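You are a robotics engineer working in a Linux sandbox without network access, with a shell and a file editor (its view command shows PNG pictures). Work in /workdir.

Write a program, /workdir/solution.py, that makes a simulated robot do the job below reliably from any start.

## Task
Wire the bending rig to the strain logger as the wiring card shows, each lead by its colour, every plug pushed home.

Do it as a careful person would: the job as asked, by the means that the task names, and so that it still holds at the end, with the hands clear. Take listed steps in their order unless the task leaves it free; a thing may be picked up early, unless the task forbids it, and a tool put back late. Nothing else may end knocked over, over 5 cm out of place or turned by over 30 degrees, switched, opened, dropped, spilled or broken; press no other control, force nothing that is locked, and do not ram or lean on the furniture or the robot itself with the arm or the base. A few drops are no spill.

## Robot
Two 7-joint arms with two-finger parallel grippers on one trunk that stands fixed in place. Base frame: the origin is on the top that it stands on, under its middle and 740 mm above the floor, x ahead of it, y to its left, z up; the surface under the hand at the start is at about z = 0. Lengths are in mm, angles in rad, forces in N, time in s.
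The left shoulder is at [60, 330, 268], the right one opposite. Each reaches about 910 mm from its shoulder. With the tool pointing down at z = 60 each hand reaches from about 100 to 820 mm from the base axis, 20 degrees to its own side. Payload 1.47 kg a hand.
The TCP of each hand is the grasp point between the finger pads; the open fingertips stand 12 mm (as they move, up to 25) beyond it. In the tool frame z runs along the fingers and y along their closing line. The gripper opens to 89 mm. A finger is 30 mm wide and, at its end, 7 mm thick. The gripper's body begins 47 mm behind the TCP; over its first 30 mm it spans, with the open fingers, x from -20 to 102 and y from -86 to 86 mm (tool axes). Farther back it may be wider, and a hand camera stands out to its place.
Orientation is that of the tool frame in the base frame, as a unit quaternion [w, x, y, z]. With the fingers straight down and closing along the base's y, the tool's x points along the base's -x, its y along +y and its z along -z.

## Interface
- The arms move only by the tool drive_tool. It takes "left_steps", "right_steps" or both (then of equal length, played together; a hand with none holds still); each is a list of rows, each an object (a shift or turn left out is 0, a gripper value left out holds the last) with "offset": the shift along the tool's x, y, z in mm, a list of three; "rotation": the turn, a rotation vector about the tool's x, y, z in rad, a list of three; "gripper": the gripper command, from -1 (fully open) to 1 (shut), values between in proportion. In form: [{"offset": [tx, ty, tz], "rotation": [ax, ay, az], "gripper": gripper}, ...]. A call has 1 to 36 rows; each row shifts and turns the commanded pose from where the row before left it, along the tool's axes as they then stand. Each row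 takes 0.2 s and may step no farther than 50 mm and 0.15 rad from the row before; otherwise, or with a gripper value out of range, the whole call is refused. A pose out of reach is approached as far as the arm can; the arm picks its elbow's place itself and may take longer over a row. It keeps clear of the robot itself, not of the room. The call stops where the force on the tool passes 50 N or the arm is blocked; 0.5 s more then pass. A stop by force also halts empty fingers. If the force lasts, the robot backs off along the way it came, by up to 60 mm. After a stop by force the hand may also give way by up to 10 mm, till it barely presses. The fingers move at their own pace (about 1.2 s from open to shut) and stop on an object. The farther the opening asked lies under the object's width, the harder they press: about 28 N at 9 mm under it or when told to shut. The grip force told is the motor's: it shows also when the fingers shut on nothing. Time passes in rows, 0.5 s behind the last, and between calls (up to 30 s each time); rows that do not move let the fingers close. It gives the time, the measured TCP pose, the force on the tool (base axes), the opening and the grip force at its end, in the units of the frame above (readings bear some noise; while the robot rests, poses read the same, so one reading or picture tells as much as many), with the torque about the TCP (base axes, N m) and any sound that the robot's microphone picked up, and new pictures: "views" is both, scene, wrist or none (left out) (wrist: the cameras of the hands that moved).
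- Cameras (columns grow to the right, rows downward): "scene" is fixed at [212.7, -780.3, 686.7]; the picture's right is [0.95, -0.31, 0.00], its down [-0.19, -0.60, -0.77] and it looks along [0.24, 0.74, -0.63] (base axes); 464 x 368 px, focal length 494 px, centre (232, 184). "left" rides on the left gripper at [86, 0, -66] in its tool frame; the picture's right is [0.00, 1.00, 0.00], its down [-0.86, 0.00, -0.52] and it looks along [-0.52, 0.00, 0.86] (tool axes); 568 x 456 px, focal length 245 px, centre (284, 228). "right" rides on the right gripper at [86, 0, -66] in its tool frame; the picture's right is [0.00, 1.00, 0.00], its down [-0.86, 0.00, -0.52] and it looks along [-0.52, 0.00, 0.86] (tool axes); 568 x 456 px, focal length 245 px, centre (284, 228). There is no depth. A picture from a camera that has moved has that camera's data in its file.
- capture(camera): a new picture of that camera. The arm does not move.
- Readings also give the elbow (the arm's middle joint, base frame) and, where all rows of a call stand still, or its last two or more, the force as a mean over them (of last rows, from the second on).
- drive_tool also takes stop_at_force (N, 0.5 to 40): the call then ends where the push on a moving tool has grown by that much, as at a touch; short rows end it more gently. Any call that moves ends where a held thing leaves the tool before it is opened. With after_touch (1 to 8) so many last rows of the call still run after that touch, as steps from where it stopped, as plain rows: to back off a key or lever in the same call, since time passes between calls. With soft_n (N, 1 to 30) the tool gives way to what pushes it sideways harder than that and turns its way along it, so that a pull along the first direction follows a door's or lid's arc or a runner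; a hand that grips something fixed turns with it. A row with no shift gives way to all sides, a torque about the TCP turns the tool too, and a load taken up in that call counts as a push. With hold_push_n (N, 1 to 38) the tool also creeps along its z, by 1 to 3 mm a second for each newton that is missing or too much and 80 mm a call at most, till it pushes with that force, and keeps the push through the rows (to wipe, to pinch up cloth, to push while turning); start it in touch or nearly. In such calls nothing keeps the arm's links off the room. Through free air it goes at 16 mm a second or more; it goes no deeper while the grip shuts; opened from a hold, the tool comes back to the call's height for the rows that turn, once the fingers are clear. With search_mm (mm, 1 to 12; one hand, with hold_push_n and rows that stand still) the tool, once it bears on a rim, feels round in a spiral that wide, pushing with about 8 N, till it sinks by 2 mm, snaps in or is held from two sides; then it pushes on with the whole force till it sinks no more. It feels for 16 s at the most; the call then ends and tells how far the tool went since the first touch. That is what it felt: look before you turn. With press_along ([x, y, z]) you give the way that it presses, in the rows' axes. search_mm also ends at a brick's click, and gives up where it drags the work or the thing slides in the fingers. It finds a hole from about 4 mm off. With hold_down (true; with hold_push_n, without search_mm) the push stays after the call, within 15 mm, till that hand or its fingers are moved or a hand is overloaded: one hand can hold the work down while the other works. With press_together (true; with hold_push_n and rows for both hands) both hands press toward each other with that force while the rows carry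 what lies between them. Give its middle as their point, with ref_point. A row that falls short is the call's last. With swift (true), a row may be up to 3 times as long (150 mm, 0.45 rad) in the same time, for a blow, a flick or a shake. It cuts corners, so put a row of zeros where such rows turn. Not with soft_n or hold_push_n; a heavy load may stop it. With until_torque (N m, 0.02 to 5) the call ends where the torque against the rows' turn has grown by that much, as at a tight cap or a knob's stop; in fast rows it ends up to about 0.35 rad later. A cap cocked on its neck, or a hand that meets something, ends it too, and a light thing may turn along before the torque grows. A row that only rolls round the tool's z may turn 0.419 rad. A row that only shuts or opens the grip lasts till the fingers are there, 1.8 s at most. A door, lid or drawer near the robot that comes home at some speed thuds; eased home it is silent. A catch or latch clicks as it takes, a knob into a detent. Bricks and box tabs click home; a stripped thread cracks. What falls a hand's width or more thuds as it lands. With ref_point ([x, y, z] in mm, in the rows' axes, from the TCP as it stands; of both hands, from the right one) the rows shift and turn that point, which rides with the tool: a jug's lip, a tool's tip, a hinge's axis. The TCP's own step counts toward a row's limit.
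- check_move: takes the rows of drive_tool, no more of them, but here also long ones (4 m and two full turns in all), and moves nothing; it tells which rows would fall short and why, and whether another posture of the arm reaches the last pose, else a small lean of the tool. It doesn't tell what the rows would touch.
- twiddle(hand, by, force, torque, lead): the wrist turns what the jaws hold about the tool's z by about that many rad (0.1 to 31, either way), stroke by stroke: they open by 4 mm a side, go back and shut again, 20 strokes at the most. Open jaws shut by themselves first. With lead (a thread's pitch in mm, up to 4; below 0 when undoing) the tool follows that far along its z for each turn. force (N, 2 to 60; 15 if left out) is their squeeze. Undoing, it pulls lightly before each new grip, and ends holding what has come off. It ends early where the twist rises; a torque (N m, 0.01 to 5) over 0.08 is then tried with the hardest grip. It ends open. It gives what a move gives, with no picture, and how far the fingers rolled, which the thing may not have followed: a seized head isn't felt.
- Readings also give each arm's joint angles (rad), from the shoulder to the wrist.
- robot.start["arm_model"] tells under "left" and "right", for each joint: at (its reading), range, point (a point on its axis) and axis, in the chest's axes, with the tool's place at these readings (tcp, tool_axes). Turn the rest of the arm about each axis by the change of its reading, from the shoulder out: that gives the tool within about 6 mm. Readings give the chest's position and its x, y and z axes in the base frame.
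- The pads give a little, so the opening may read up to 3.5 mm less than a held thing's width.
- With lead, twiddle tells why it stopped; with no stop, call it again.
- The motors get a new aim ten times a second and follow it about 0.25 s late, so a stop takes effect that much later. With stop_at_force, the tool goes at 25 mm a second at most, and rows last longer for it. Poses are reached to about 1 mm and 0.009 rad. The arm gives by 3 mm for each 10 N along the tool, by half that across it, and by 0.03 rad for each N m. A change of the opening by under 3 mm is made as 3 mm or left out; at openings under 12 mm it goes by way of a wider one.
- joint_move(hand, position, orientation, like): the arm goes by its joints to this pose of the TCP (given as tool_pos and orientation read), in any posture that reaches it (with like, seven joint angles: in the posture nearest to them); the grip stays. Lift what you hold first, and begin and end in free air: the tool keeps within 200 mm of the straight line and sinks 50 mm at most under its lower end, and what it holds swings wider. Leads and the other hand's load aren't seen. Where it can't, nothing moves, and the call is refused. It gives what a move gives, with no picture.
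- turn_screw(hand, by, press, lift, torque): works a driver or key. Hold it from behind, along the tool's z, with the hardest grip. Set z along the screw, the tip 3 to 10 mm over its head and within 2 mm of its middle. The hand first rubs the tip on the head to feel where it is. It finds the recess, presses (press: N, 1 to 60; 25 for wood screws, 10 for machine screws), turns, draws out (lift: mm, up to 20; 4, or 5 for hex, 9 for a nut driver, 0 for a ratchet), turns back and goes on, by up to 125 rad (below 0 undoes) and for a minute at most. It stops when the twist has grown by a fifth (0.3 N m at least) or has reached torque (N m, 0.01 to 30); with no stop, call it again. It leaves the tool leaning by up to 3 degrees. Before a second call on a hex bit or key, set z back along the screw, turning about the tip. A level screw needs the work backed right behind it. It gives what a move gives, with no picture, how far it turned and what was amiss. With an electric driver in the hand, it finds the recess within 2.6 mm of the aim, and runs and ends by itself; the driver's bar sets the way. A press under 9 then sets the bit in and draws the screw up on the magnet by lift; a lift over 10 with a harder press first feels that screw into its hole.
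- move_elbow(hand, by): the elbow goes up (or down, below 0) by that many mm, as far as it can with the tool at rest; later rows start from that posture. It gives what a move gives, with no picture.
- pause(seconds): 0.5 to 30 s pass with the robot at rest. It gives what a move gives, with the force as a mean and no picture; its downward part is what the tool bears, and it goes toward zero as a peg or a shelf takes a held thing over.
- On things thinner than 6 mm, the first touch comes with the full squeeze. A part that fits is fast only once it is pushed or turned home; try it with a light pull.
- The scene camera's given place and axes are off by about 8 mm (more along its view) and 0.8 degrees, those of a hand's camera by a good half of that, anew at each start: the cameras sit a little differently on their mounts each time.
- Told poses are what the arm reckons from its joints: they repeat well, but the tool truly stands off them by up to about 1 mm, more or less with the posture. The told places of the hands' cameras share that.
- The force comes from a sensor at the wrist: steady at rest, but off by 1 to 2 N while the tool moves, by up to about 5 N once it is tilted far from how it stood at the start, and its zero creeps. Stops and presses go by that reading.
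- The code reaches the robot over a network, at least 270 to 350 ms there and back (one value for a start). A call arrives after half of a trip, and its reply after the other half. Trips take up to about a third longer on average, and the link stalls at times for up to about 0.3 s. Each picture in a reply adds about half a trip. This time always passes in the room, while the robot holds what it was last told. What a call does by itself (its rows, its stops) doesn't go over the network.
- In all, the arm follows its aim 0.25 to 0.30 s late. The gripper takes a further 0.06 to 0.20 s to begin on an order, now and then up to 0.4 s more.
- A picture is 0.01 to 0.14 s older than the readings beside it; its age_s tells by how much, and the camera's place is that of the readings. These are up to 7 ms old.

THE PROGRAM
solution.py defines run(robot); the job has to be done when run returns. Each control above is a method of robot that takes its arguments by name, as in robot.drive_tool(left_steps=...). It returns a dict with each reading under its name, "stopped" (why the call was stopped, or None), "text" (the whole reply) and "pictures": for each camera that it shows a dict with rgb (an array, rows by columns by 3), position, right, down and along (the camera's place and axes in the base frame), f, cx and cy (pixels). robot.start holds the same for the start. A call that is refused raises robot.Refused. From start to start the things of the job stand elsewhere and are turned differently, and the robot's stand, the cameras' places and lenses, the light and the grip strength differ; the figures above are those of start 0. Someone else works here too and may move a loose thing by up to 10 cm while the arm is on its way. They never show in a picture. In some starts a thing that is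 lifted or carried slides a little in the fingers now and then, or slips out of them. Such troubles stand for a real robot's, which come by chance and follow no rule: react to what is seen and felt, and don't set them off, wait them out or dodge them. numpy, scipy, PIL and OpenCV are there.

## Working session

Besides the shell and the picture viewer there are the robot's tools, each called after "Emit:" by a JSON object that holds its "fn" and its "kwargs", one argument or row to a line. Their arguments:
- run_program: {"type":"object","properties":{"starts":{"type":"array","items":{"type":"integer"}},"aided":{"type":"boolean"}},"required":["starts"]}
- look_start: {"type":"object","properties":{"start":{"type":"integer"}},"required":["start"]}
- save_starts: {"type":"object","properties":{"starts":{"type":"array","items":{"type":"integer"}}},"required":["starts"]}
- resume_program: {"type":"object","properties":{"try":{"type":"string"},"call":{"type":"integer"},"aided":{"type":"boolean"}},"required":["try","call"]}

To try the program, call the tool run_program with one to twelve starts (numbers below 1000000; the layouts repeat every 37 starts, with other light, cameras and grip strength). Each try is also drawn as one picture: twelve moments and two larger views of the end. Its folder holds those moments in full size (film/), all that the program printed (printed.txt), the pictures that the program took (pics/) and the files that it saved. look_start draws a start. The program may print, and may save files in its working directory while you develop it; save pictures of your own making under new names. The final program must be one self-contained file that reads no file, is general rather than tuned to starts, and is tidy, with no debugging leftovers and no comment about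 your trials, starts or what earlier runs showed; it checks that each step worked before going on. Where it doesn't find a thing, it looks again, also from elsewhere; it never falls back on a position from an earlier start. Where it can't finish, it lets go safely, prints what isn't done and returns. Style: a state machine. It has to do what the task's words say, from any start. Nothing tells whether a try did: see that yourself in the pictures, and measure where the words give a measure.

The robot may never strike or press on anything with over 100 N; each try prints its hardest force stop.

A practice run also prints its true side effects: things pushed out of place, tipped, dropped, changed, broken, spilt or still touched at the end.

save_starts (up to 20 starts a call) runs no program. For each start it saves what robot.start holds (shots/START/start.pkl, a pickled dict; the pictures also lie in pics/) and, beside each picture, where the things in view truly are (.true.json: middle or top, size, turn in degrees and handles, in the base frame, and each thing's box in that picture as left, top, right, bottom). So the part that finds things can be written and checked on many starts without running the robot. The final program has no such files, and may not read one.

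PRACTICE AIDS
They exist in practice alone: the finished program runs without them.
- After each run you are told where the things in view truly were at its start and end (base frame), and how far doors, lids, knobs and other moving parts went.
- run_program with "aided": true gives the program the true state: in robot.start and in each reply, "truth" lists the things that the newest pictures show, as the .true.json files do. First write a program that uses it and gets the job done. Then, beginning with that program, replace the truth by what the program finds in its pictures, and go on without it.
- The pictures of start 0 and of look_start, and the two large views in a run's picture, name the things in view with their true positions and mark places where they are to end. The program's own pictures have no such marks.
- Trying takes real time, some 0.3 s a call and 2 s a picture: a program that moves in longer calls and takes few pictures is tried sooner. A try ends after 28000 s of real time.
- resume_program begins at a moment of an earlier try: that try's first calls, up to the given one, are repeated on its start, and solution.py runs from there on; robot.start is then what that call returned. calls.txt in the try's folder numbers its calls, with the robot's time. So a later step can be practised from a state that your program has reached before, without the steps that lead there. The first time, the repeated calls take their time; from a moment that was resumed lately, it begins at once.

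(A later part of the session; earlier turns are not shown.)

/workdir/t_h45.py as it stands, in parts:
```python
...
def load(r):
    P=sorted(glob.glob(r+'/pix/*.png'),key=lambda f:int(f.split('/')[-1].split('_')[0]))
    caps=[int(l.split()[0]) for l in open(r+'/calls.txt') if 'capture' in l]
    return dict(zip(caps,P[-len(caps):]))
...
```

```bash
cd /workdir && wc -l runs/046_start911551/out.txt && grep -v -E "STATE|PIC survey|^\[[0-9]+ [0-9]+\] (feel|  seat|fit)" runs/046_start911551/out.txt | cut -c1-210 | head -230
```

```text
1222 runs/046_start911551/out.txt
[27 35] cal left 7 29 0.13 [-3.2  0.1  0.9 -0.2  0.1  0.2] [474.7 197.3   2.3]
[49 62] cal right 7 28 0.08 [-4.9  1.1  6.4 -0.6  0.3 -0.4] [ 449.4 -118.7   -4.6]
[51 67] PIC card 1 0.037
[53 69] PIC card 2 0.078
[53 69] wiring [('r', 1), ('r', 0), ('o', 5), ('o', 4), ('y', 2), ('y', 3), ('g', 0), ('g', 1), ('b', 3), ('b', 2), ('w', 4), ('w', 5)] None
[59 81] seen red [(142, 245, 96, 85), (196, -279, -84, 84)]
[59 81] seen orange [(301, 316, 83, 85), (237, -205, -97, 84)]
[59 81] seen yellow [(409, 315, 75, 84), (402, -204, -85, 82)]
[59 81] seen green [(442, 193, 83, 73), (376, -328, -95, 79)]
[59 81] seen blue [(203, 218, 96, 81), (257, -305, -84, 82)]
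[59 81] seen white [(455, 386, 84, 78), (363, -129, -100, 81)]
[59 81] lead green gwyobr
[60 81] choose green left None 33.22
[62 81] shift options green left 111 [('ends', 'l', 'l', 1.2, 9.4), ('ends', 'r', 'r', 1.3, 5.2)]
[64 91] PIC close green left [(array([-0.2, -0.6]), 0, 79)]
[66 98] down green left ends cost 1.0 touched True off [ 0.6 -0.7  0.5] [0.2 0.  0.4]
[68 101] gap 30.0 [ 1.  -0.8  2. ] 36.1
[69 102] shift by [-91.9  19.5   0. ] from [442.1 192.1  36.1] lift 14.0
[80 133] seen red [(142, 245, 95, 85), (196, -279, -83, 84)]
[80 133] seen orange [(301, 316, 83, 85), (237, -206, -97, 84)]
[80 133] seen yellow [(414, 318, 78, 84), (406, -206, -84, 78)]
[80 133] seen green [(353, 214, 95, 72), (384, -307, -101, 78)]
[80 133] seen blue [(203, 219, 96, 82), (257, -305, -85, 84)]
[80 133] seen white [(456, 386, 83, 80), (363, -129, -99, 79)]
[80 133] lead green gwyobr
[81 133] choose green right None 65.52
[83 133] shift options green right 48 [('ends', 'r', 'r', 1.3, 9.0), ('ends', 'l', 'l', 1.1, 7.9)]
[85 143] PIC close green right [(array([ 0.3, -0.6]), 1, 83)]
[87 150] down green right ends cost 1.3 touched True off [0.7 0.3 0.5] [ 0.  -0.1  1.1]
[89 153] gap 30.0 [ 0.7 -1.2  2.9] 35.6
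[90 154] shift by [-35.6 -25.9   0. ] from [ 378.7 -305.9   35.6] lift 14.0
[101 183] seen red [(142, 244, 96, 85), (196, -279, -84, 83)]
[101 183] seen orange [(301, 316, 83, 85), (237, -206, -97, 82)]
[101 183] seen yellow [(412, 318, 79, 85), (401, -205, -77, 83)]
[101 183] seen green [(355, 187, 97, 72), (349, -333, -101, 78)]
[101 183] seen blue [(202, 218, 96, 81), (257, -305, -84, 83)]
[101 183] seen white [(455, 386, 84, 80), (362, -129, -99, 81)]
[101 183] lead green gwyobr
[103 183] choose green right ('right', 26, 0.55) 109.08
[103 183] choose green left ('left', 26, 0.0) 120.21
[105 183] shift options white left 125 [('ends', 'l', 'l', 1.3, 5.6), ('ends', 'r', 'r', 1.3, 1.8)]
[107 194] PIC close white left [(array([-0.6, -1.4]), 0, 68)]
[109 201] down white left ends cost 1.3 touched True off [0.4 0.2 0.1] [-0.2  0.   1.2]
[111 204] gap 30.0 [-1.1  1.1  4.8] 35.4
[112 206] shift by [-62.6 -13.3   0. ] from [449.4 386.7  35.4] lift 14.0
[121 234] elbow left [-107.9, 439.9, 487.9]
[124 236] seen red [(142, 245, 96, 85), (196, -279, -84, 84)]
[124 236] seen orange [(301, 316, 82, 85), (237, -205, -97, 84)]
[124 236] seen yellow [(398, 319, 79, 82), (386, -207, -83, 82)]
[124 236] seen green [(355, 186, 98, 73), (350, -334, -101, 79)]
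[124 236] seen blue [(202, 219, 95, 82), (257, -305, -85, 83)]
[124 236] seen white [(392, 375, 87, 82), (360, -153, -93, 74)]
[124 236] lead green gwyobr
[126 236] choose green left ('left', 26, 0.09) 120.53
[126 236] choose green right ('right', 26, 0.43) 108.96
[128 236] shift options yellow left 70 [('ends', 'l', 'l', 2.5, 4.1), ('ends', 'r', 'r', 1.5, 2.6)]
[130 246] PIC close yellow left [(array([-0.1,  0.3]), 0, 83)]
[132 253] down yellow left ends cost 2.06 touched True off [ 1.5 -0.1  1.1] [-0.1 -0.3  1. ]
[134 256] gap 30.0 [-1.4 -0.1  2.9] 37.0
[135 257] shift by [-43.    9.1   0. ] from [399.5 320.2  37. ] lift 14.0
[146 288] seen red [(142, 245, 96, 85), (196, -278, -84, 84)]
[146 288] seen orange [(301, 316, 83, 85), (237, -206, -97, 84)]
[146 288] seen yellow [(354, 329, 95, 84), (390, -195, -85, 83)]
[146 288] seen green [(355, 186, 98, 75), (350, -333, -101, 79)]
[146 288] seen blue [(203, 218, 95, 81), (257, -305, -84, 83)]
[146 288] seen white [(358, 384, 97, 78), (340, -138, -102, 82)]
[146 288] lead green gwyobr
[147 288] choose green left None 119.73
[148 288] shift options green left 53 [('ends', 'r', 'r', 1.6, 7.8)]
[150 297] PIC close green right [(array([-0.3, -0.8]), 0, 81)]
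[152 304] down green right ends cost 1.02 touched True off [0.4 0.3 0.3] [-0.3  0.2  1.1]
[154 307] gap 30.0 [ 0.4 -1.4  2.8] 35.6
[155 308] shift by [-100.4 -111.5    0. ] from [ 349.6 -333.7   35.6] lift 14.0
[166 340] seen red [(142, 245, 96, 85), (196, -280, -84, 84)]
[166 340] seen orange [(301, 316, 84, 85), (238, -206, -97, 84)]
[166 340] seen yellow [(353, 329, 96, 83), (385, -195, -77, 81)]
[166 340] seen green [(361, 60, 97, 78), (248, -447, -103, 78)]
[166 340] seen blue [(203, 218, 96, 82), (257, -306, -84, 83)]
[166 340] seen white [(356, 384, 96, 76), (339, -138, -103, 75)]
[166 340] lead green gwyobr
[167 340] choose green left None 104.44
[169 340] shift options green left 60 [('cord', 'l', 'l', 3.2, 6.2), ('ends', 'r', 'r', 1.5, 2.2)]
[173 360] down green left cord cost 3.17 touched True off [ 0.3 -0.1  0.4] [0.2 0.3 0.2]
[175 363] gap 3.0 [ 0.   0.1 -0.1] 26.9
[176 364] shift by [-146.7   31.2    0. ] from [ 333.5 -194.9   26.9] lift 14.0
[190 401] seen red [(142, 246, 96, 85), (194, -277, -79, 83)]
[190 401] seen orange [(295, 317, 82, 86), (228, -205, -101, 87)]
[190 401] seen yellow [(351, 322, 97, 83), (357, -180, -53, 84)]
[190 401] seen green [(319, 45, 82, 77), (246, -419, -84, 79)]
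[190 401] seen blue [(203, 218, 96, 82), (215, -304, -100, 81)]
[190 401] seen white [(351, 378, 103, 80), (315, -139, -81, 64)]
[190 401] lead green gywobr
[192 401] choose green left ('left', 26, 2.7) 142.71
[192 401] choose green right ('right', 26, 0.0) 242.97
[194 408] PIC close green left [(array([0.8, 2.3]), 0, 80)]
[196 415] down green left barrel cost 2.57 touched True off [ 0.2 -0.7  1.6] [ 0.  -0.1  0.9]
[198 422] gap 14.8 [0.  0.  0.7] 28.8
[200 424] PIC close green right [(array([1.5, 0.6]), 0, 80)]
[202 431] down green right barrel cost 0.0 touched True off [ 0.6 -0.6 -0.4] [-0.2  0.4  0.6]
[204 434] gap 14.1 [-0.2  0.3  0.2] 26.9
[209 440] tilt green left -10.0 [-10. -15.  -5.]
[211 440] tilt green right -5.0 [ 0. -5.  5.]
[212 453] INTERRUPTED stopped in row 10 (left hand): the force on the tool changed by as much as was asked; the commanded pose now lies on the row's line, as far along as the tool got
[212 453] SNAG [array([ 0.2,  0.6, -0.3]), array([-0.1,  0.3,  0.1])] [array([378.4, 218.5, 102.9]), array([ 345.9, -146.9,  101.7])]
[213 464] INTERRUPTED stopped in row 10 (left hand): the force on the tool changed by as much as was asked; the commanded pose now lies on the row's line, as far along as the tool got
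[214 468] INTERRUPTED stopped in row 3 (left hand): the force on the tool changed by as much as was asked; the commanded pose now lies on the row's line, as far along as the tool got
[229 516] elbow right [-97.1, -509.2, 446.9]
[231 519] seen red [(141, 247, 96, 85), (195, -277, -79, 84)]
[231 519] seen orange [(296, 317, 82, 85), (228, -205, -98, 86)]
[231 519] seen yellow [(363, 340, 114, 83), (256, -114, -98, 83)]
[231 519] seen green [(321, 125, 80, 75), (297, -289, -30, 79)]
[231 519] seen blue [(204, 219, 95, 82), (217, -305, -100, 81)]
[231 519] seen white [(358, 420, 102, 81), (296, -48, -147, 79)]
[231 519] lead white wgyobr
[233 519] choose white right ('right', 26, 0.0) 158.62
[233 519] choose white left ('left', 26, 0.0) 135.42
[235 525] PIC close white right [(array([-4.6, -3.2]), 0, 72)]
[237 533] down white right barrel cost 0.15 touched True off [-0.2 -0.6 -0.5] [-0.5  0.5  1. ]
[239 536] gap 14.1 [-0.5  0.5  0.5] 27.0
[241 538] PIC close white left [(array([0.5, 0.5]), 1, 80)]
[243 544] down white left barrel cost 0.0 touched True off [0.9 0.5 0.2] [ 0.  -0.2  0.1]
[245 548] gap 13.7 [ 0.  -0.1 -0.5] 27.6
[250 553] tilt white right 0.0 [ 0.  5. 10.]
[251 553] tilt white left 0.0 [  0.  -5. -10.]
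[253 566] PIC held white right track True [0.2 0.1 0. ] hold [-6.4 -0.  20.5] seen [-2.3 -0.2 20.4] 3.53 0.5 gap 14.1 
[257 576]   step 0.11 [-4.4  1.2  0.6]
[258 577]   step 0.42 [-8.   0.3  1.3]
[259 578]   step 1.51 [-9.6  1.3  0. ]
[260 580]   step 3.11 [-10.6   0.8  -0.9]
[261 582] heard snap
[261 582]   step 5.62 [-10.8   0.1  -0.9]
[262 583] INSERTED white right True [-3.3  0.3 -4. ]
[266 588] PIC held white left track True [0.7 0.5 0. ] hold [-6.9  0.  21.1] seen [-6.8 -0.3 21.2] 4.06 0.57 gap 13.7 
[270 597]   step 0.2 [-4.1  0.6  0.3]
[271 598]   step 1.31 [-7.   0.2  1.3]
[272 600]   step 4.2 [-5.1 -0.4 -1.1]
[274 603]   step 0.2 [-6.8 -0.2 -1.6]
[275 604]   step 0.7 [-8.8 -0.7 -2.2]
[276 606]   step 1.6 [-13.3   0.7  -0.2]
[277 607]   step 2.1 [-15.7  -0.5  -0.8]
[278 608]   step 2.8 [-19.8   0.3   1.5]
[279 610] heard snap
[279 610]   step 7.21 [-16.5   0.2  -1.9]
[280 611] INSERTED white left True [-4.1 -1.8 -5.5]
[288 624] seen red [(141, 247, 96, 85), (195, -277, -79, 84)]
[288 624] seen orange [(298, 317, 82, 85), (228, -205, -96, 86)]
[288 624] seen yellow [(343, 154, 118, 83), (252, -129, -59, 86)]
[288 624] seen green [(318, 127, 77, 77), (295, -293, -32, 79)]
[288 624] seen blue [(204, 219, 95, 81), (217, -305, -100, 79)]
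[288 624] lead yellow yogbr
[289 624] choose yellow right None 196.32
[292 624] shift options yellow right 59 [('ends', 'r', 'r', 2.9, 7.2), ('cord', 'r', 'r', 2.9, 4.5), ('ends', 'l', 'l', 1.0, 2.1)]
[294 634] PIC close yellow right [(array([-0.7,  1.7]), 0, 86)]
[296 641] down yellow right ends cost 1.72 touched True off [0.9 0.8 0.6] [-0.4  0.6  0.7]
[298 644] gap 30.0 [-0.4  1.4  3.7] 35.4
[299 645] shift by [-31.1  13.8   0. ] from [ 251.9 -127.3   35.4] lift 14.0
[310 673] seen red [(142, 246, 96, 85), (195, -276, -79, 83)]
[310 673] seen orange [(301, 317, 83, 85), (228, -204, -96, 85)]
[310 673] seen yellow [(343, 154, 118, 82), (181, -128, -96, 86)]
[310 673] seen green [(320, 132, 63, 77), (295, -295, -30, 78)]
[310 673] seen blue [(204, 216, 95, 81), (217, -308, -101, 79)]
[310 673] lead yellow yogbr
[311 673] choose yellow left ('left', 23, 4.03) 134.48
[313 673] shift options yellow left 58 [('ends', 'l', 'l', 1.2, 3.6), ('cord', 'l', 'r', 2.7, 1.5)]
[315 682] PIC close yellow left [(array([ 1.7, -2.4]), 0, 87)]
[317 689] down yellow left ends cost 1.01 touched True off [-0.5  0.4  0.7] [ 0.3 -0.3  0.6]
[319 692] gap 30.0 [-1.7  1.3  6.2] 36.2
[320 693] shift by [23.5  5.   0. ] from [343.8 151.9  36.2] lift 14.0
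[331 719] seen red [(141, 246, 97, 85), (194, -277, -79, 84)]
[331 719] seen orange [(301, 317, 82, 85), (228, -204, -96, 86)]
[331 719] seen yellow [(367, 156, 114, 83), (181, -128, -95, 86)]
[331 719] seen green [(319, 132, 64, 77), (295, -295, -29, 78)]
[331 719] seen blue [(204, 216, 94, 81), (217, -308, -100, 79)]
[331 719] lead yellow yogbr
[332 719] choose yellow right None 266.84
[334 719] shift options yellow right 62 [('cord', 'r', 'r', 2.8, 2.9), ('ends', 'l', 'l', 1.1, 4.1)]
[336 728] PIC close yellow left [(array([1. , 1.2]), 6, 87)]
[338 735] down yellow left ends cost 1.0 touched True off [0.4 0.2 0.6] [-0.1 -0.1  0.8]
[340 738] gap 30.3 [-0.9  0.1  4.5] 36.3
[341 739] shift by [12.  20.8  0. ] from [367.8 157.5  36.3] lift 14.0
[352 765] seen red [(141, 247, 96, 85), (194, -277, -79, 82)]
[352 765] seen orange [(301, 317, 83, 85), (228, -204, -97, 86)]
[352 765] seen yellow [(377, 174, 105, 83), (181, -130, -92, 86)]
[352 765] seen green [(318, 131, 64, 77), (295, -295, -29, 79)]
[352 765] seen blue [(204, 216, 95, 81), (217, -308, -101, 79)]
[352 765] lead yellow yogbr
[353 765] choose yellow right None 266.98
[355 765] shift options yellow right 67 [('cord', 'r', 'r', 2.8, 3.1), ('ends', 'l', 'l', 1.1, 3.8)]
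[357 774] PIC close yellow left [(array([-2.6,  0.3]), -8, 87)]
[359 781] down yellow left ends cost 1.0 touched True off [-0.3  0.1  0.5] [ 0.1 -0.4  1.2]
[361 784] gap 30.3 [0.  0.9 7.3] 35.8
[362 786] shift by [-28.2 268.5   0. ] from [376.5 175.2  35.8] lift 14.0
[374 824] seen red [(142, 246, 96, 85), (194, -277, -78, 84)]
[374 824] seen orange [(302, 319, 83, 85), (230, -200, -102, 86)]
[374 824] seen yellow [(351, 434, 88, 84), (237, -55, -120, 86)]
[374 824] seen green [(338, 161, 81, 63), (295, -291, -30, 79)]
[374 824] seen blue [(204, 216, 95, 80), (218, -304, -99, 79)]
[374 824] lead green gyobr
[375 824] choose green left None 138.91
[376 824] shift options green left 49 [('ends', 'r', 'r', 1.3, -2.1)]
[376 824] choose green right ('right', 26, 2.0) 144.19
[378 824] shift options green right 0 [('ends', 'r', 'r', 1.3, 0.7), ('cord', 'r', 'r', 3.0, 0.0)]
[380 833] PIC close green right [(array([-0.6, -0.1]), 0, 80)]
[382 840] down green right ends cost 1.0 touched True off [0.5 0.2 0.1] [-0.3  0.6  1. ]
[384 843] gap 30.0 [-0.4  1.6  3.1] 35.6
[385 844] shift by [ 19.4 -14.1   0. ] from [ 295.5 -291.1   35.6] lift 14.0
[396 871] seen red [(141, 246, 97, 85), (195, -276, -79, 84)]
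[396 871] seen orange [(306, 319, 84, 85), (243, -203, -95, 80)]
[396 871] seen yellow [(355, 423, 92, 84), (240, -59, -113, 84)]
[396 871] seen green [(343, 155, 75, 76), (316, -304, -38, 77)]
[396 871] seen blue [(204, 216, 95, 81), (219, -303, -102, 78)]
[396 871] lead green gyobr
[398 871] choose green left ('left', 23, 0.92) 134.12
[398 871] choose green right ('right', 26, 0.0) 126.56
[400 878] PIC close green left [(array([-0.1,  0.2]), 1, 76)]
[402 885] down green left barrel cost 0.74 touched True off [-0.1 -0.8  0.4] [-0.4 -0.9  0.9]
[404 888] gap 13.7 [0. 0. 0.] 26.9
[406 889] PIC close green right [(array([ 0.1, -0.7]), -3, 80)]
[408 896] down green right barrel cost 0.0 touched True off [ 0.5  0.2 -0.6] [-0.7  0.7  1.5]
[410 899] gap 13.7 [-0.2  0.4  0.2] 27.1
[415 904] tilt green left -10.0 [-10. -15.  -5.]
[416 904] tilt green right 0.0 [ 0. -5.  5.]
[418 917] PIC held green left track True [-0.2 -0.4  0. ] hold [-7.7 -0.  20.5] seen [-7.1 -0.6 21.4] 4.08 0.52 gap 13.7 
[422 926]   step 0.0 [-3.1 -0.6 -2.7]
[423 928]   step 0.21 [-7.4 -2.1 -0.4]
[424 929]   step 2.39 [-8.7 -1.4 -0.3]
[425 931] heard snap
[425 931]   step 4.79 [-8.7 -0.7 -1.9]
[426 932] INSERTED green left True [-0.5  0.1 -5.8]
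[430 938] PIC held green right track True [ 0.1 -0.2  0. ] hold [-6.6  0.  20.6] seen [-6.6 -0.2 20.4] 6.1 0.57 gap 13.7 
```

```bash
cd /workdir && grep -v -E "PIC survey|\] (feel|  seat|fit|  step|heard|gap|tilt|elbow)|STATE (SURVEY|CHOOSE|CARRY|INSERT)" runs/046_start911551/out.txt | cut -c1-190 | awk -F'[][ ]' '$2>430' | grep -v -E "seen (red|blue|orange|white|green)" | head -330
```

```text
[444 961] INSERTED green right True [-4.1  2.2 -5.2]
[452 974] seen yellow [(357, 407, 96, 84), (278, 58, -94, 79)]
[452 974] lead yellow yobr
[454 974] choose yellow right ('right', 26, 2.05) 185.0
[456 974] shift options yellow right 49 [('ends', 'r', 'r', 2.5, 0.3), ('ends', 'l', 'l', 1.3, -1.4)]
[456 974] STATE SHIFT
[458 984] PIC close yellow right [(array([10.5, -9.3]), -28, 79)]
[464 994] seen yellow [(357, 407, 97, 84), (278, 58, -95, 76)]
[464 994] lead yellow yobr
[466 994] choose yellow right ('right', 26, 1.31) 185.47
[468 994] shift options yellow right 47 [('ends', 'r', 'r', 2.9, -0.7), ('ends', 'l', 'l', 1.4, -1.5)]
[468 994] choose yellow left ('left', 26, 0.0) 129.14
[468 994] STATE PICK
[470 1004] PIC close yellow right [(array([  0.8, -15.5]), -5, 65)]
[472 1011] down yellow right barrel cost 1.12 touched True off [0.8 0.5 3. ] [ 0.6 -1.1  2. ]
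[476 1016] PIC close yellow left [(array([-0.8,  0.8]), 0, 87)]
[478 1023] down yellow left barrel cost 0.0 touched True off [ 0.9  0.3 -0.2] [-0.1 -0.3  0.5]
[484 1030] INTERRUPTED stopped in row 2 (right hand): the force on the tool changed by as much as was asked; the commanded pose now lies on the row's line, as far along as the tool got
[484 1030] STATE RECOVER
[484 1030] STATE PUT_DOWN
[492 1057] PIC held yellow left track True [-0.1  0.   0. ] hold [-6.4  0.  20.8] seen [-6.  -0.3 20.9] 4.55 0.65 gap 13.7 
[505 1079] INSERTED yellow left True [-3.2 -0.2 -7.1]
[513 1091] seen yellow [(282, 48, -95, 73)]
[513 1091] lead yellow yobr
[513 1091] choose yellow right None 180.31
[513 1091] shift options yellow right 81 []
[519 1103] seen yellow [(283, 47, -96, 75)]
[519 1103] lead yellow yobr
[519 1103] choose yellow right None 179.47
[519 1103] shift options yellow right 93 []
[519 1103] STATE UNPLUG
[521 1111] PIC press yellow left -0.0
[533 1131] UNPLUGGED yellow left 13.7
[533 1131] STATE HOIST
[536 1158] INTERRUPTED stopped in row 3 (left hand): the force on the tool changed by as much as was asked; the commanded pose now lies on the row's line, as far along as the tool got
[537 1158] PIC hoisted left [221.   46.8 583.6] [ 3.4  0.1 -9.5] 
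[548 1210] seen yellow [(270, 441, 59, 74), (356, -13, -34, 71)]
[548 1210] lead yellow yobr
[549 1210] choose yellow right None 102.16
[550 1210] shift options yellow right 210 [('ends', 'l', 'l', 1.4, -1.6)]
[550 1210] choose yellow left ('left', 26, 0.0) 221.17
[550 1210] STATE PICK
[552 1217] PIC close yellow left [(array([-0.9, -2. ]), -5, 57)]
[554 1224] down yellow left barrel cost 0.0 touched True off [ 0.2  0.2 -0.1] [-0.1 -0.2 -0.3]
[559 1233] STATE HOIST
[562 1262] INTERRUPTED stopped in row 3 (left hand): the force on the tool changed by as much as was asked; the commanded pose now lies on the row's line, as far along as the tool got
[563 1262] PIC hoisted left [221.4  43.2 591.5] [ 2.9 -0.1 -7.8] 
[580 1323] seen yellow [(266, 423, 74, 55), (348, -11, -39, 62)]
[580 1323] lead yellow yobr
[582 1323] choose yellow right ('right', 26, 4.32) 110.21
[582 1323] shift options yellow right 205 []
[582 1323] choose yellow left ('left', 26, 0.0) 217.37
[582 1323] STATE PICK
[584 1330] PIC close yellow right []
[596 1349] seen yellow [(266, 423, 75, 55), (344, -8, -46, 62)]
[596 1349] lead yellow yobr
[597 1349] choose yellow right None 113.63
[597 1349] shift options yellow right 214 []
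[597 1349] choose yellow left ('left', 26, 0.0) 217.58
[597 1349] STATE PICK
[599 1356] PIC close yellow left [(array([-0.3, -1.6]), -1, 54)]
[601 1363] down yellow left barrel cost 0.0 touched True off [ 1.1  0.6 -0.2] [-0.1 -0.1 -0.3]
[606 1371] STATE HOIST
[610 1401] INTERRUPTED stopped in row 3 (left hand): the force on the tool changed by as much as was asked; the commanded pose now lies on the row's line, as far along as the tool got
[611 1401] PIC hoisted left [203.2  45.5 588. ] [ 3.1 -0.2 -7.7] 
[612 1430] INTERRUPTED []
[612 1430] STATE RECOVER
[613 1431] STATE PUT_DOWN
[629 1464] seen yellow [(301, 447, 63, 53), (345, -13, -31, 65)]
[629 1464] lead yellow yobr
[631 1464] choose yellow right ('right', 23, 7.44) 112.73
[633 1464] shift options yellow right 197 [('ends', 'r', 'r', 7.8, 0.5), ('ends', 'l', 'l', 1.0, -1.2)]
[633 1464] STATE SHIFT
[636 1478] PIC close yellow right [(array([-3.2,  1.6]), -1, 60)]
[638 1484] down yellow right ends cost 5.38 touched True off [ 1.2 -0.9  6.9] [ 1.6 -0.5  2.3]
[641 1488] STOP stopped in row 2 (right hand): the held thing left the tool; the commanded pose is now the measured one
[642 1489] STATE RECOVER
[643 1490] STATE PUT_DOWN
[643 1490] LOST right yellow 25.9
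[657 1513] seen yellow [(301, 446, 65, 55), (347, -14, -33, 69)]
[657 1513] lead yellow yobr
[658 1513] choose yellow right None 110.73
[659 1513] shift options yellow right 247 [('ends', 'l', 'l', 1.0, -0.5)]
[659 1513] STATE SHIFT
[661 1524] PIC close yellow left [(array([-0.4,  0. ]), 4, 53)]
[663 1531] down yellow left ends cost 1.0 touched True off [1.4 0.  1.1] [-0.3 -1.3  0.7]
[666 1536] shift by [ 22.  -38.1   0. ] from [301.1 446.5  36.2] lift 14.0
[683 1575] seen yellow [(324, 412, 64, 55), (347, -13, -36, 70)]
[683 1575] lead yellow yobr
[684 1575] choose yellow right None 110.51
[685 1575] shift options yellow right 252 [('ends', 'l', 'l', 1.0, -1.5)]
[685 1575] STATE SHIFT
[687 1584] PIC close yellow left [(array([0.2, 0.4]), 2, 59), (array([  8.3, -57.5]), 83, 49)]
[689 1591] down yellow left ends cost 1.01 touched True off [ 0.6 -0.4  1.1] [-0.3 -0.7  0.5]
[692 1596] shift by [23.5  5.   0. ] from [325.  412.3  36.1] lift 14.0
[709 1633] seen yellow [(350, 420, 62, 54), (348, -13, -35, 70)]
[709 1633] lead yellow yobr
[710 1633] choose yellow right None 109.98
[711 1633] shift options yellow right 258 [('ends', 'l', 'l', 1.0, -1.8)]
[711 1633] STATE SHIFT
[713 1644] PIC close yellow left [(array([0.2, 0.8]), 2, 59)]
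[715 1651] down yellow left ends cost 1.0 touched True off [ 0.7 -0.   1. ] [-0.3 -0.7  0.5]
[718 1655] shift by [-23.5   5.    0. ] from [350.7 420.6  35.9] lift 14.0
[735 1694] seen yellow [(328, 429, 58, 54), (346, -13, -34, 69)]
[735 1694] lead yellow yobr
[736 1694] choose yellow right None 112.05
[739 1694] shift options yellow right 267 [('cord', 'r', 'l', 5.7, 4.1), ('ends', 'l', 'l', 1.0, -1.5)]
[739 1694] STATE SHIFT
[742 1709] down yellow left cord cost 5.7 touched True off [ 0.1 -0.9  0.3] [-0.3 -0.4  0.2]
[745 1713] shift by [-228.4 -101.7    0. ] from [376.5 239.9  26.5] lift 55.0
[746 1717] CAUGHT [377.2 240.6  75.5] [ 1.   1.6 -1.9]
[763 1750] seen yellow [(337, 428, 53, 55), (347, -13, -36, 67)]
[763 1750] lead yellow yobr
[765 1750] choose yellow right ('right', 30, 9.66) 110.47
[765 1750] choose yellow left ('left', 26, 0.0) 157.04
[765 1750] STATE PICK
[767 1756] PIC close yellow right [(array([-0. ,  2.3]), 1, 58)]
[769 1764] down yellow right barrel cost 7.5 touched True off [ 1.  -0.1  1.5] [ 0.7 -0.2  2.2]
[773 1768] PIC close yellow left [(array([-1.2, -0.7]), -3, 58)]
[775 1775] down yellow left barrel cost 0.0 touched True off [ 0.3  0.5 -0.3] [ 0.1 -0.5 -0.6]
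[781 1781] INTERRUPTED stopped in row 1 (right hand): the force on the tool changed by as much as was asked; the commanded pose now lies on the row's line, as far along as the tool got
[781 1781] STATE RECOVER
[781 1781] STATE PUT_DOWN
[789 1810] PIC held yellow left track True [ 0.1 -0.2  0. ] hold [-6.6 -0.  20.8] seen [-6.1 -0.4 21.1] 3.85 0.65 gap 14.1 
[803 1833] INSERTED yellow left True [-2.8 -0.7 -6.5]
[811 1845] seen yellow [(357, -14, -26, 73)]
[811 1845] lead yellow yobr
[811 1845] choose yellow right None 100.61
[812 1845] shift options yellow right 259 [('ends', 'r', 'r', 11.3, -0.6)]
[812 1845] STATE SHIFT
[814 1853] PIC close yellow right [(array([-0.4,  0.6]), -3, 77), (array([-58.6,  56.3]), 4, 44)]
[816 1860] down yellow right ends cost 6.36 touched True off [ 1.6 -0.6  1.5] [1.3 0.6 2.6]
[819 1864] shift by [-130.    0.    0.] from [363.   -4.1  34.6] lift 55.0
[820 1870] CAUGHT [313.9  -3.8  90.4] [3.6 0.2 0.3]
[831 1896] seen yellow [(331, -8, -26, 69)]
[831 1896] lead yellow yobr
[832 1896] choose yellow right ('right', 26, 10.91) 126.8
[834 1896] shift options yellow right 230 [('ends', 'r', 'r', 8.7, 2.6), ('cord', 'r', 'r', 2.5, 8.6)]
[834 1896] STATE SHIFT
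[838 1914] down yellow right cord cost 2.45 touched True off [0.8 0.7 3.9] [0.6 0.4 1.5]
[847 1935] seen yellow [(331, -8, -24, 69)]
[847 1935] lead yellow yobr
[848 1935] choose yellow right ('right', 26, 10.4) 126.66
[850 1935] shift options yellow right 234 [('ends', 'r', 'r', 10.0, 0.9), ('cord', 'r', 'r', 2.3, 8.5)]
[850 1935] STATE SHIFT
[853 1949] down yellow right cord cost 2.33 touched True off [1.  0.8 0.1] [0.8 0.1 0.8]
[856 1953] shift by [-127.2  -27.     0. ] from [296.   68.9  26.1] lift 14.0
[857 1957] CAUGHT [258.6  59.7  40.5] [3.8 0.  0.6]
[862 1969] HOOKED right [278.1  63.4 153.9] [ 3.5 -0.9 -1.9]
[871 1993] lead orange obr
[873 1993] choose orange right ('right', 26, 1.5) 193.41
[876 1993] shift options orange right 18 [('ends', 'r', 'r', 4.4, -2.3), ('cord', 'r', 'r', 4.4, -3.2), ('ends', 'l', 'l', 1.2, -1.3)]
[876 1993] choose orange left ('left', 26, 0.0) 164.19
[876 1993] STATE PICK
[878 2002] PIC close orange right [(array([ 0. , -0.8]), 0, 85)]
[880 2010] down orange right barrel cost 0.34 touched True off [ 0.1 -0.2 -0.3] [1.  0.2 0.6]
[884 2014] PIC close orange left [(array([ 0.5, -0.2]), 1, 87)]
[886 2021] down orange left barrel cost 0.0 touched True off [ 0.5 -0.4 -0.1] [ 0.2 -0.8  0.1]
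[896 2040] PIC held orange right track True [-0.6 -0.4  0. ] hold [-6.8 -0.  20.8] seen [-6.5 -0.4 20.6] 4.21 0.52 gap 14.1 
[909 2062] INSERTED orange right True [-3.7  0.7 -4.4]
[914 2070] PIC held orange left track True [ 0.1 -0.2  0. ] hold [-7.2  0.  20.9] seen [-7.  -0.5 21.2] 4.74 0.57 gap 13.7 
[927 2092] INSERTED orange left True [-3.8 -0.9 -3.1]
[935 2104] lead blue br
[936 2104] choose blue right None 220.45
[939 2104] shift options blue right 97 [('ends', 'r', 'r', 2.0, 9.0), ('cord', 'r', 'r', 2.1, 8.8), ('ends', 'l', 'l', 1.2, 8.8)]
[939 2104] STATE SHIFT
[941 2114] PIC close blue right [(array([0. , 0.7]), 0, 83)]
[943 2121] down blue right ends cost 1.66 touched True off [ 1.4 -0.5  0.5] [1.2 0.5 1.4]
[946 2125] shift by [ 35.6 -25.9   0. ] from [ 231.6 -305.    34.1] lift 14.0
[957 2154] lead blue br
[959 2154] choose blue right ('right', 23, 0.28) 191.32
[959 2154] choose blue left ('left', 26, 0.0) 271.92
[959 2154] STATE PICK
[961 2160] PIC close blue right [(array([ 0.4, -0.3]), 0, 84)]
[963 2169] down blue right barrel cost 0.0 touched True off [ 0.1 -0.4 -0.5] [1.  0.4 1.2]
[967 2173] PIC close blue left [(array([0.5, 0.5]), 0, 83)]
[969 2180] down blue left barrel cost 0.0 touched True off [ 0.5 -0.6 -0.1] [ 0.  -0.3 -0.2]
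[979 2200] PIC held blue right track True [0.6 0.4 0. ] hold [-6.7 -0.  20.5] seen [-6.2 -0.1 20.7] 4.09 0.61 gap 14.1 
[993 2224] INSERTED blue right True [-5.1  2.  -4.4]
[998 2233] PIC held blue left track True [-0.1  0.2  0. ] hold [-7.7  0.  20.8] seen [-7.4 -0.2 21.3] 4.06 0.59 gap 14.1 
[1007 2250] INSERTED blue left True [-2.8 -0.2 -6.2]
[1017 2265] lead red r
[1017 2265] choose red left None 331.0
[1020 2265] shift options red left 143 [('ends', 'l', 'l', 2.3, 8.7), ('cord', 'l', 'l', 2.2, 8.8), ('ends', 'r', 'r', 1.9, 8.1)]
[1020 2265] STATE SHIFT
[1023 2280] down red left cord cost 2.21 touched True off [ 0.2 -0.3  0.1] [ 0.1 -0.7  0.3]
[1026 2284] shift by [121.4  88.2   0. ] from [150.2 173.2  26.4] lift 14.0
[1039 2318] lead red r
[1041 2318] choose red left ('left', 26, 0.0) 215.6
[1041 2318] choose red right ('right', 26, 0.0) 249.54
[1041 2318] STATE PICK
[1043 2324] PIC close red left [(array([ 0.7, -0.1]), 0, 86)]
[1045 2332] down red left barrel cost 0.0 touched True off [ 0.4 -1.  -0.4] [ 0.1 -0.2  0.1]
[1049 2336] PIC close red right [(array([ 0.3, -0.2]), 1, 85)]
[1051 2344] down red right barrel cost 0.0 touched True off [ 0.3  0.9 -0.1] [1.5 0.6 1.5]
[1061 2364] PIC held red left track True [-1.4  0.6  0. ] hold [-8.1  0.  20.5] seen [-7.8 -0.2 20.9] 4.49 0.6 gap 14.1 
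[1069 2379] INSERTED red left True [-2.6 -1.4 -2.1]
[1074 2387] PIC held red right track True [-0.4  0.1  0. ] hold [-7.9 -0.  20.5] seen [-7.7 -0.1 20.9] 4.61 0.59 gap 14.1 
[1089 2412] INSERTED red right False [-4.8  3.1 -3.5]
[1091 2415] STATE PRESS_HOME
[1093 2417] PIC press red right 2.75
[1100 2436] STEADY 55 [ 4.  -0.4 -1.3] [-1.6  5.4 25.4]
[1108 2448] PRESSED red right True 16.24
[1110 2452] STATE INSPECT
[1113 2460] PIC inspect left True
[1115 2463] PIC inspect left True
[1118 2470] PIC inspect right True
[1120 2473] PIC inspect right True
[1120 2473] second round [('yellow', 'right')]
[1120 2473] STATE UNPLUG
[1122 2477] PIC press yellow left -0.75
[1134 2497] UNPLUGGED yellow left 14.1
[1134 2497] STATE HOIST
[1138 2528] INTERRUPTED stopped in row 3 (left hand): the force on the tool changed by as much as was asked; the commanded pose now lies on the row's line, as far along as the tool got
[1139 2528] PIC hoisted left [172.4  43.7 592. ] [ 2.9  0.1 -7.7] 
[1158 2592] seen yellow [(301, 449, 54, 54), (340, 3, -26, 69)]
[1158 2592] lead yellow y
[1159 2592] choose yellow right None 122.88
[1164 2592] shift options yellow right 296 [('cord', 'r', 'l', 3.6, 6.5), ('ends', 'l', 'l', 1.1, -1.2)]
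[1164 2592] STATE SHIFT
[1167 2608] down yellow left cord cost 3.65 touched True off [ 0.6 -0.2  0.4] [ 0.  -0.1 -0.3]
[1170 2612] shift by [-246.7 -109.8    0. ] from [347.4 262.   26.7] lift 55.0
[1176 2643] HOOKED left [102.8 150.6 193.2] [ 2.6 -1.2 -1.7]
[1187 2672] seen yellow [(120, 242, -8, 78), (339, 6, -21, 67)]
[1187 2672] lead yellow y
[1187 2672] choose yellow right None 124.75
[1189 2672] shift options yellow right 334 [('cord', 'r', 'r', 2.5, 8.0), ('ends', 'l', 'l', 2.5, -0.1)]
[1189 2672] STATE SHIFT
[1192 2686] down yellow right cord cost 2.45 touched True off [0.4 1.1 3.9] [1.4 0.1 2.3]
[1201 2706] seen yellow [(120, 242, -7, 77), (337, 7, -24, 71)]
[1201 2706] lead yellow y
[1201 2706] choose yellow right None 126.44
[1203 2706] shift options yellow right 337 [('cord', 'r', 'r', 2.5, 7.6), ('ends', 'l', 'l', 2.4, -0.1)]
[1203 2706] STATE SHIFT
[1206 2722] down yellow right cord cost 2.51 touched True off [0.4 0.7 0. ] [1.4 0.2 1.8]
[1209 2726] shift by [-113.8 -126.3    0. ] from [216.1  52.6  26.3] lift 14.0
[1210 2730] CAUGHT [196.6  28.3  40.3] [5.1 0.9 1. ]
[1227 2762] seen yellow [(120, 242, -6, 81), (340, 4, -27, 59)]
[1227 2762] lead yellow y
[1227 2762] choose yellow right None 123.24
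[1227 2762] shift options yellow right 321 []
[1227 2762] choose yellow left None 352.08
[1228 2762] shift options yellow left 220 [('ends', 'l', 'l', 2.2, 8.5)]
[1228 2762] STATE SHIFT
[1230 2770] PIC close yellow left [(array([0.1, 0.9]), -5, 83)]
[1232 2778] down yellow left ends cost 2.22 touched True off [ 0.3 -1.5  0. ] [ 0.  -0.2  0. ]
[1235 2782] shift by [173.6  77.3   0. ] from [118.4 230.1  32.3] lift 14.0
[1253 2825] seen yellow [(295, 318, -14, 53), (340, 5, -20, 66)]
[1253 2825] lead yellow y
[1254 2825] choose yellow right None 123.85
[1256 2825] shift options yellow right 336 [('cord', 'r', 'r', 2.6, 5.4), ('ends', 'l', 'l', 1.0, -1.7)]
[1256 2825] STATE SHIFT
[1260 2843] down yellow right cord cost 2.63 touched True off [ 0.3 -0.4  0. ] [ 1.7 -0.1  1.8]
[1263 2847] shift by [-104.1   46.4    0. ] from [206.7  76.8  26. ] lift 14.0
[1265 2852] CAUGHT [193.5  83.2  39.2] [ 4.9 -1.   1.4]
[1276 2874] seen yellow [(296, 317, -13, 66), (340, 7, -16, 70)]
[1276 2874] lead yellow y
[1277 2874] choose yellow right None 124.03
[1279 2874] shift options yellow right 356 [('cord', 'r', 'r', 2.8, 3.8), ('ends', 'l', 'l', 1.0, -2.0)]
[1279 2874] STATE SHIFT
[1283 2894] down yellow right cord cost 2.75 touched True off [0.3 0.5 0.3] [1.6 0.1 1.8]
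[1286 2898] shift by [ -17.8 -169.1    0. ] from [192.7  97.8  26.4] lift 14.0
[1287 2907] CAUGHT [182.5 -25.8  41.5] [4.2 1.9 1.5]
[1304 2939] seen yellow [(245, 235, -9, 68), (207, -10, -166, 53)]
[1304 2939] lead yellow y
[1306 2939] choose yellow left ('left', 30, 1.3) 227.24
[1306 2939] choose yellow right ('right', 26, 0.0) 254.74
[1306 2939] STATE PICK
[1308 2945] PIC close yellow left [(array([ 0.1, -0.3]), -5, 55)]
[1310 2953] down yellow left barrel cost 1.3 touched True off [ 0.1  0.2 -0.4] [ 0.2 -0.3  0.1]
[1318 2969] PIC held yellow left track True [-0.3  0.2  0. ] hold [-7.1 -0.  20.4] seen [-6.7 -0.4 21. ] 3.91 0.6 gap 13.7 
[1331 2992] INSERTED yellow left True [-1.5 -2.  -5.5]
[1347 3015] seen yellow [(334, 8, -30, 59)]
[1347 3015] lead yellow y
[1347 3015] choose yellow right None 129.69
[1347 3015] shift options yellow right 318 []
[1359 3035] seen yellow [(334, 8, -28, 55)]
[1359 3035] lead yellow y
[1360 3035] choose yellow right ('right', 30, 9.77) 129.73
[1361 3035] shift options yellow right 320 [('ends', 'r', 'r', 8.7, 1.9)]
[1361 3035] STATE SHIFT
[1364 3046] PIC close yellow right [(array([ 2. , -6.2]), -4, 73)]
[1366 3053] down yellow right ends cost 6.07 touched True off [1.5 0.5 5. ] [2.5 0.  4.2]
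[1383 3086] seen yellow [(342, 3, -30, 61)]
[1383 3086] lead yellow y
[1383 3086] choose yellow right None 121.47
[1384 3086] shift options yellow right 339 [('ends', 'r', 'r', 9.3, 1.6)]
[1384 3086] STATE SHIFT
[1387 3097] PIC close yellow right [(array([-2.3,  0.8]), -4, 59)]
[1389 3104] down yellow right ends cost 7.92 touched True off [ 1.  -0.1  4.9] [2.2 0.5 3.8]
[1406 3136] seen yellow [(210, 61, -120, 51)]
[1406 3136] lead yellow y
[1407 3136] choose yellow right ('right', 26, 0.0) 258.74
[1407 3136] STATE PICK
[1410 3146] PIC close yellow right []
[1422 3166] seen yellow [(272, 26, 4, 51)]
[1422 3166] lead yellow y
[1423 3166] choose yellow right ('right', 23, 3.62) 193.2
[1424 3166] shift options yellow right 216 [('ends', 'r', 'r', 9.4, -4.9)]
[1424 3166] STATE PICK
[1427 3175] PIC close yellow right []
[1427 3175] STATE INSPECT
[1430 3183] PIC inspect left True
[1432 3186] PIC inspect left True
[1435 3194] PIC inspect right True
[1437 3196] PIC inspect right True
[1437 3196] STATE FINISH
[1438 3200] END real 7787 cpu 285
```

```bash
cd /workdir && cat tmp/pp.py; ls runs/046_start911551/pics | awk -F_ '$1>440 && $1<570' | grep png | tr '\n' ' '; ls runs/046_start911551
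```

```text
import pickle,sys,glob,cv2,numpy as np
run=sys.argv[1]; calls=[int(a) for a in sys.argv[2:]]
f=open(run+'/log.pkl','rb'); L=[]
while True:
    try: L.append(pickle.load(f))
    except EOFError: break
ims=[]
for c in calls:
    n,kw,r=L[c]
    for cam,p in r['pictures'].items():
        fs=sorted(glob.glob(run+'/pics/*_%s.png'%cam)); print(c,cam,p['idx'],len(fs),fs[p['idx']])
        im=cv2.imread(fs[p['idx']]); ims.append(cv2.resize(im,(852,684),interpolation=cv2.INTER_CUBIC))
while len(ims)%2: ims.append(ims[0]*0)
cv2.imwrite('tmp/pp.png',np.vstack([np.hstack(ims[i:i+2]) for i in range(0,len(ims),2)]))
443_left.png 444_right.png 447_left.png 448_right.png 452_left.png 458_right.png 470_left.png 483_right.png 502_left.png 503_right.png 505_left.png 506_right.png 512_right.png 514_left.png 515_right.png 517_left.png 518_right.png 524_right.png 530_left.png 547_left.png 565_left.png 566_right.png 568_left.png 569_right.png cal.pkl
calls.txt
film
film.png
log.pkl
out.txt
pics
pix
printed.txt
solution.py
```

```bash
cd /workdir && grep -n "PIC" runs/046_start911551/out.txt | awk -F'[][ ]' '$2>360 && $2<600' | cut -c1-70 | tr '\n' ';' | sed 's/[0-9]*:\[/[/g' | cut -c1-2500; python3 - <<'E'
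import pickle
f=open('runs/046_start911551/log.pkl','rb'); L=[]
while True:
    try: L.append(pickle.load(f))
    except EOFError: break
print()
print([(i,list(r['pictures'])) for i,(n,kw,r) in enumerate(L) if 440<i<600 and r.get('pictures')])
E
```

```text
[370 818] PIC survey;[371 818] PIC survey;[373 824] PIC survey;[374 824] PIC survey;[380 833] PIC close green right [(array([-0.6, -0.1]), 0, 80)];[392 865] PIC survey;[393 865] PIC survey;[395 871] PIC survey;[396 871] PIC survey;[398 871] STATE PICK;[400 878] PIC close green left [(array([-0.1,  0.2]), 1, 76)];[406 889] PIC close green right [(array([ 0.1, -0.7]), -3, 80)];[418 917] PIC held green left track True [-0.2 -0.4  0. ] hold [-7;[430 938] PIC held green right track True [ 0.1 -0.2  0. ] hold [-;[448 968] PIC survey;[449 968] PIC survey;[451 974] PIC survey;[452 974] PIC survey;[458 984] PIC close yellow right [(array([10.5, -9.3]), -28, 79)];[460 988] PIC survey;[461 988] PIC survey;[463 994] PIC survey;[464 994] PIC survey;[468 994] STATE PICK;[470 1004] PIC close yellow right [(array([  0.8, -15.5]), -5, 65);[476 1016] PIC close yellow left [(array([-0.8,  0.8]), 0, 87)];[492 1057] PIC held yellow left track True [-0.1  0.   0. ] hold [;[509 1085] PIC survey;[510 1085] PIC survey;[512 1091] PIC survey;[513 1091] PIC survey;[515 1098] PIC survey;[516 1098] PIC survey;[518 1103] PIC survey;[519 1103] PIC survey;[521 1111] PIC press yellow left -0.0;[537 1158] PIC hoisted left [221.   46.8 583.6] [ 3.4  0.1 -9.5] ;[544 1204] PIC survey;[545 1204] PIC survey;[547 1210] PIC survey;[548 1210] PIC survey;[550 1210] STATE PICK;[552 1217] PIC close yellow left [(array([-0.9, -2. ]), -5, 57)];[563 1262] PIC hoisted left [221.4  43.2 591.5] [ 2.9 -0.1 -7.8] ;[570 1307] PIC survey;[571 1307] PIC survey;[573 1313] PIC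 survey;[574 1313] PIC survey;[576 1318] PIC survey;[577 1318] PIC survey;[579 1323] PIC survey;[580 1323] PIC survey;[582 1323] STATE PICK;[584 1330] PIC close yellow right [];[586 1334] PIC survey;[587 1334] PIC survey;[589 1339] PIC survey;[590 1339] PIC survey;[592 1344] PIC survey;[593 1344] PIC survey;[595 1349] PIC survey;[596 1349] PIC survey;[597 1349] STATE PICK;[599 1356] PIC close yellow left [(array([-0.3, -1.6]), -1, 54)];

[(448, ['left']), (449, ['right']), (451, ['left']), (452, ['right']), (458, ['right']), (460, ['left']), (461, ['right']), (463, ['left']), (464, ['right']), (470, ['right']), (476, ['left']), (492, ['left']), (509, ['left']), (510, ['right']), (512, ['left']), (513, ['right']), (515, ['left']), (516, ['right']), (518, ['left']), (519, ['right']), (521, ['left']), (537, ['scene']), (544, ['left']), (545, ['right']), (547, ['left']), (548, ['right']), (552, ['left']), (563, ['scene']), (570, ['left']), (571, ['right']), (573, ['left']), (574, ['right']), (576, ['left']), (577, ['right']), (579, ['left']), (580, ['right']), (584, ['right']), (586, ['left']), (587, ['right']), (589, ['left']), (590, ['right']), (592, ['left']), (593, ['right']), (595, ['left']), (596, ['right']), (599, ['left'])]
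```

View /workdir/runs/046_start911551/film.png

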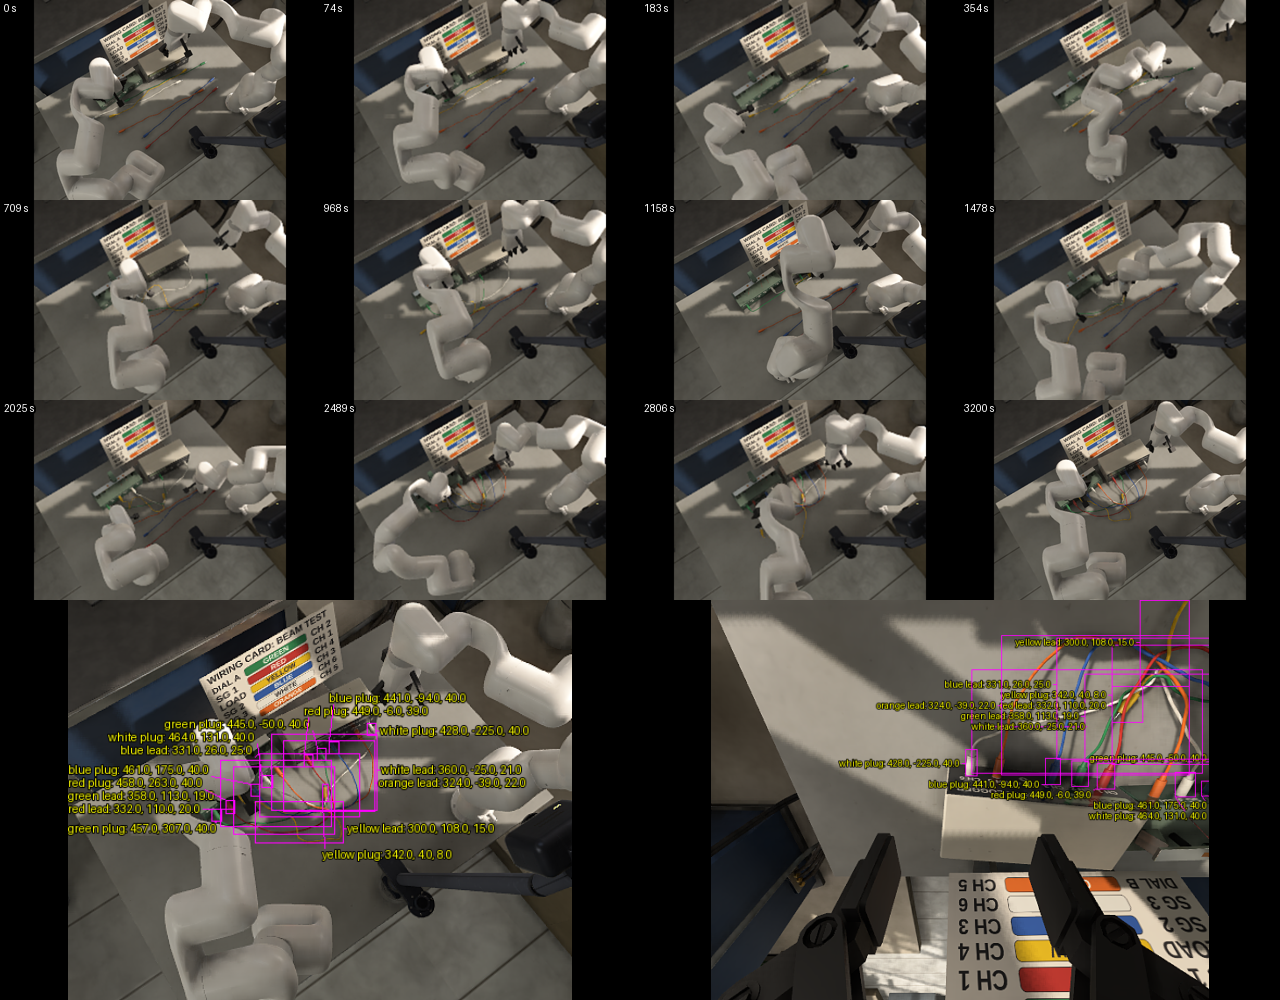

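```bash
cd /workdir && python3 tmp/pp.py runs/046_start911551 396 452 458 470 513 548
```

```text
396 right 46 171 runs/046_start911551/pics/1320_right.png
452 right 50 171 runs/046_start911551/pics/1349_right.png
458 right 51 171 runs/046_start911551/pics/1368_right.png
470 right 54 171 runs/046_start911551/pics/1377_right.png
513 right 56 171 runs/046_start911551/pics/1415_right.png
548 right 60 171 runs/046_start911551/pics/1427_right.png
```

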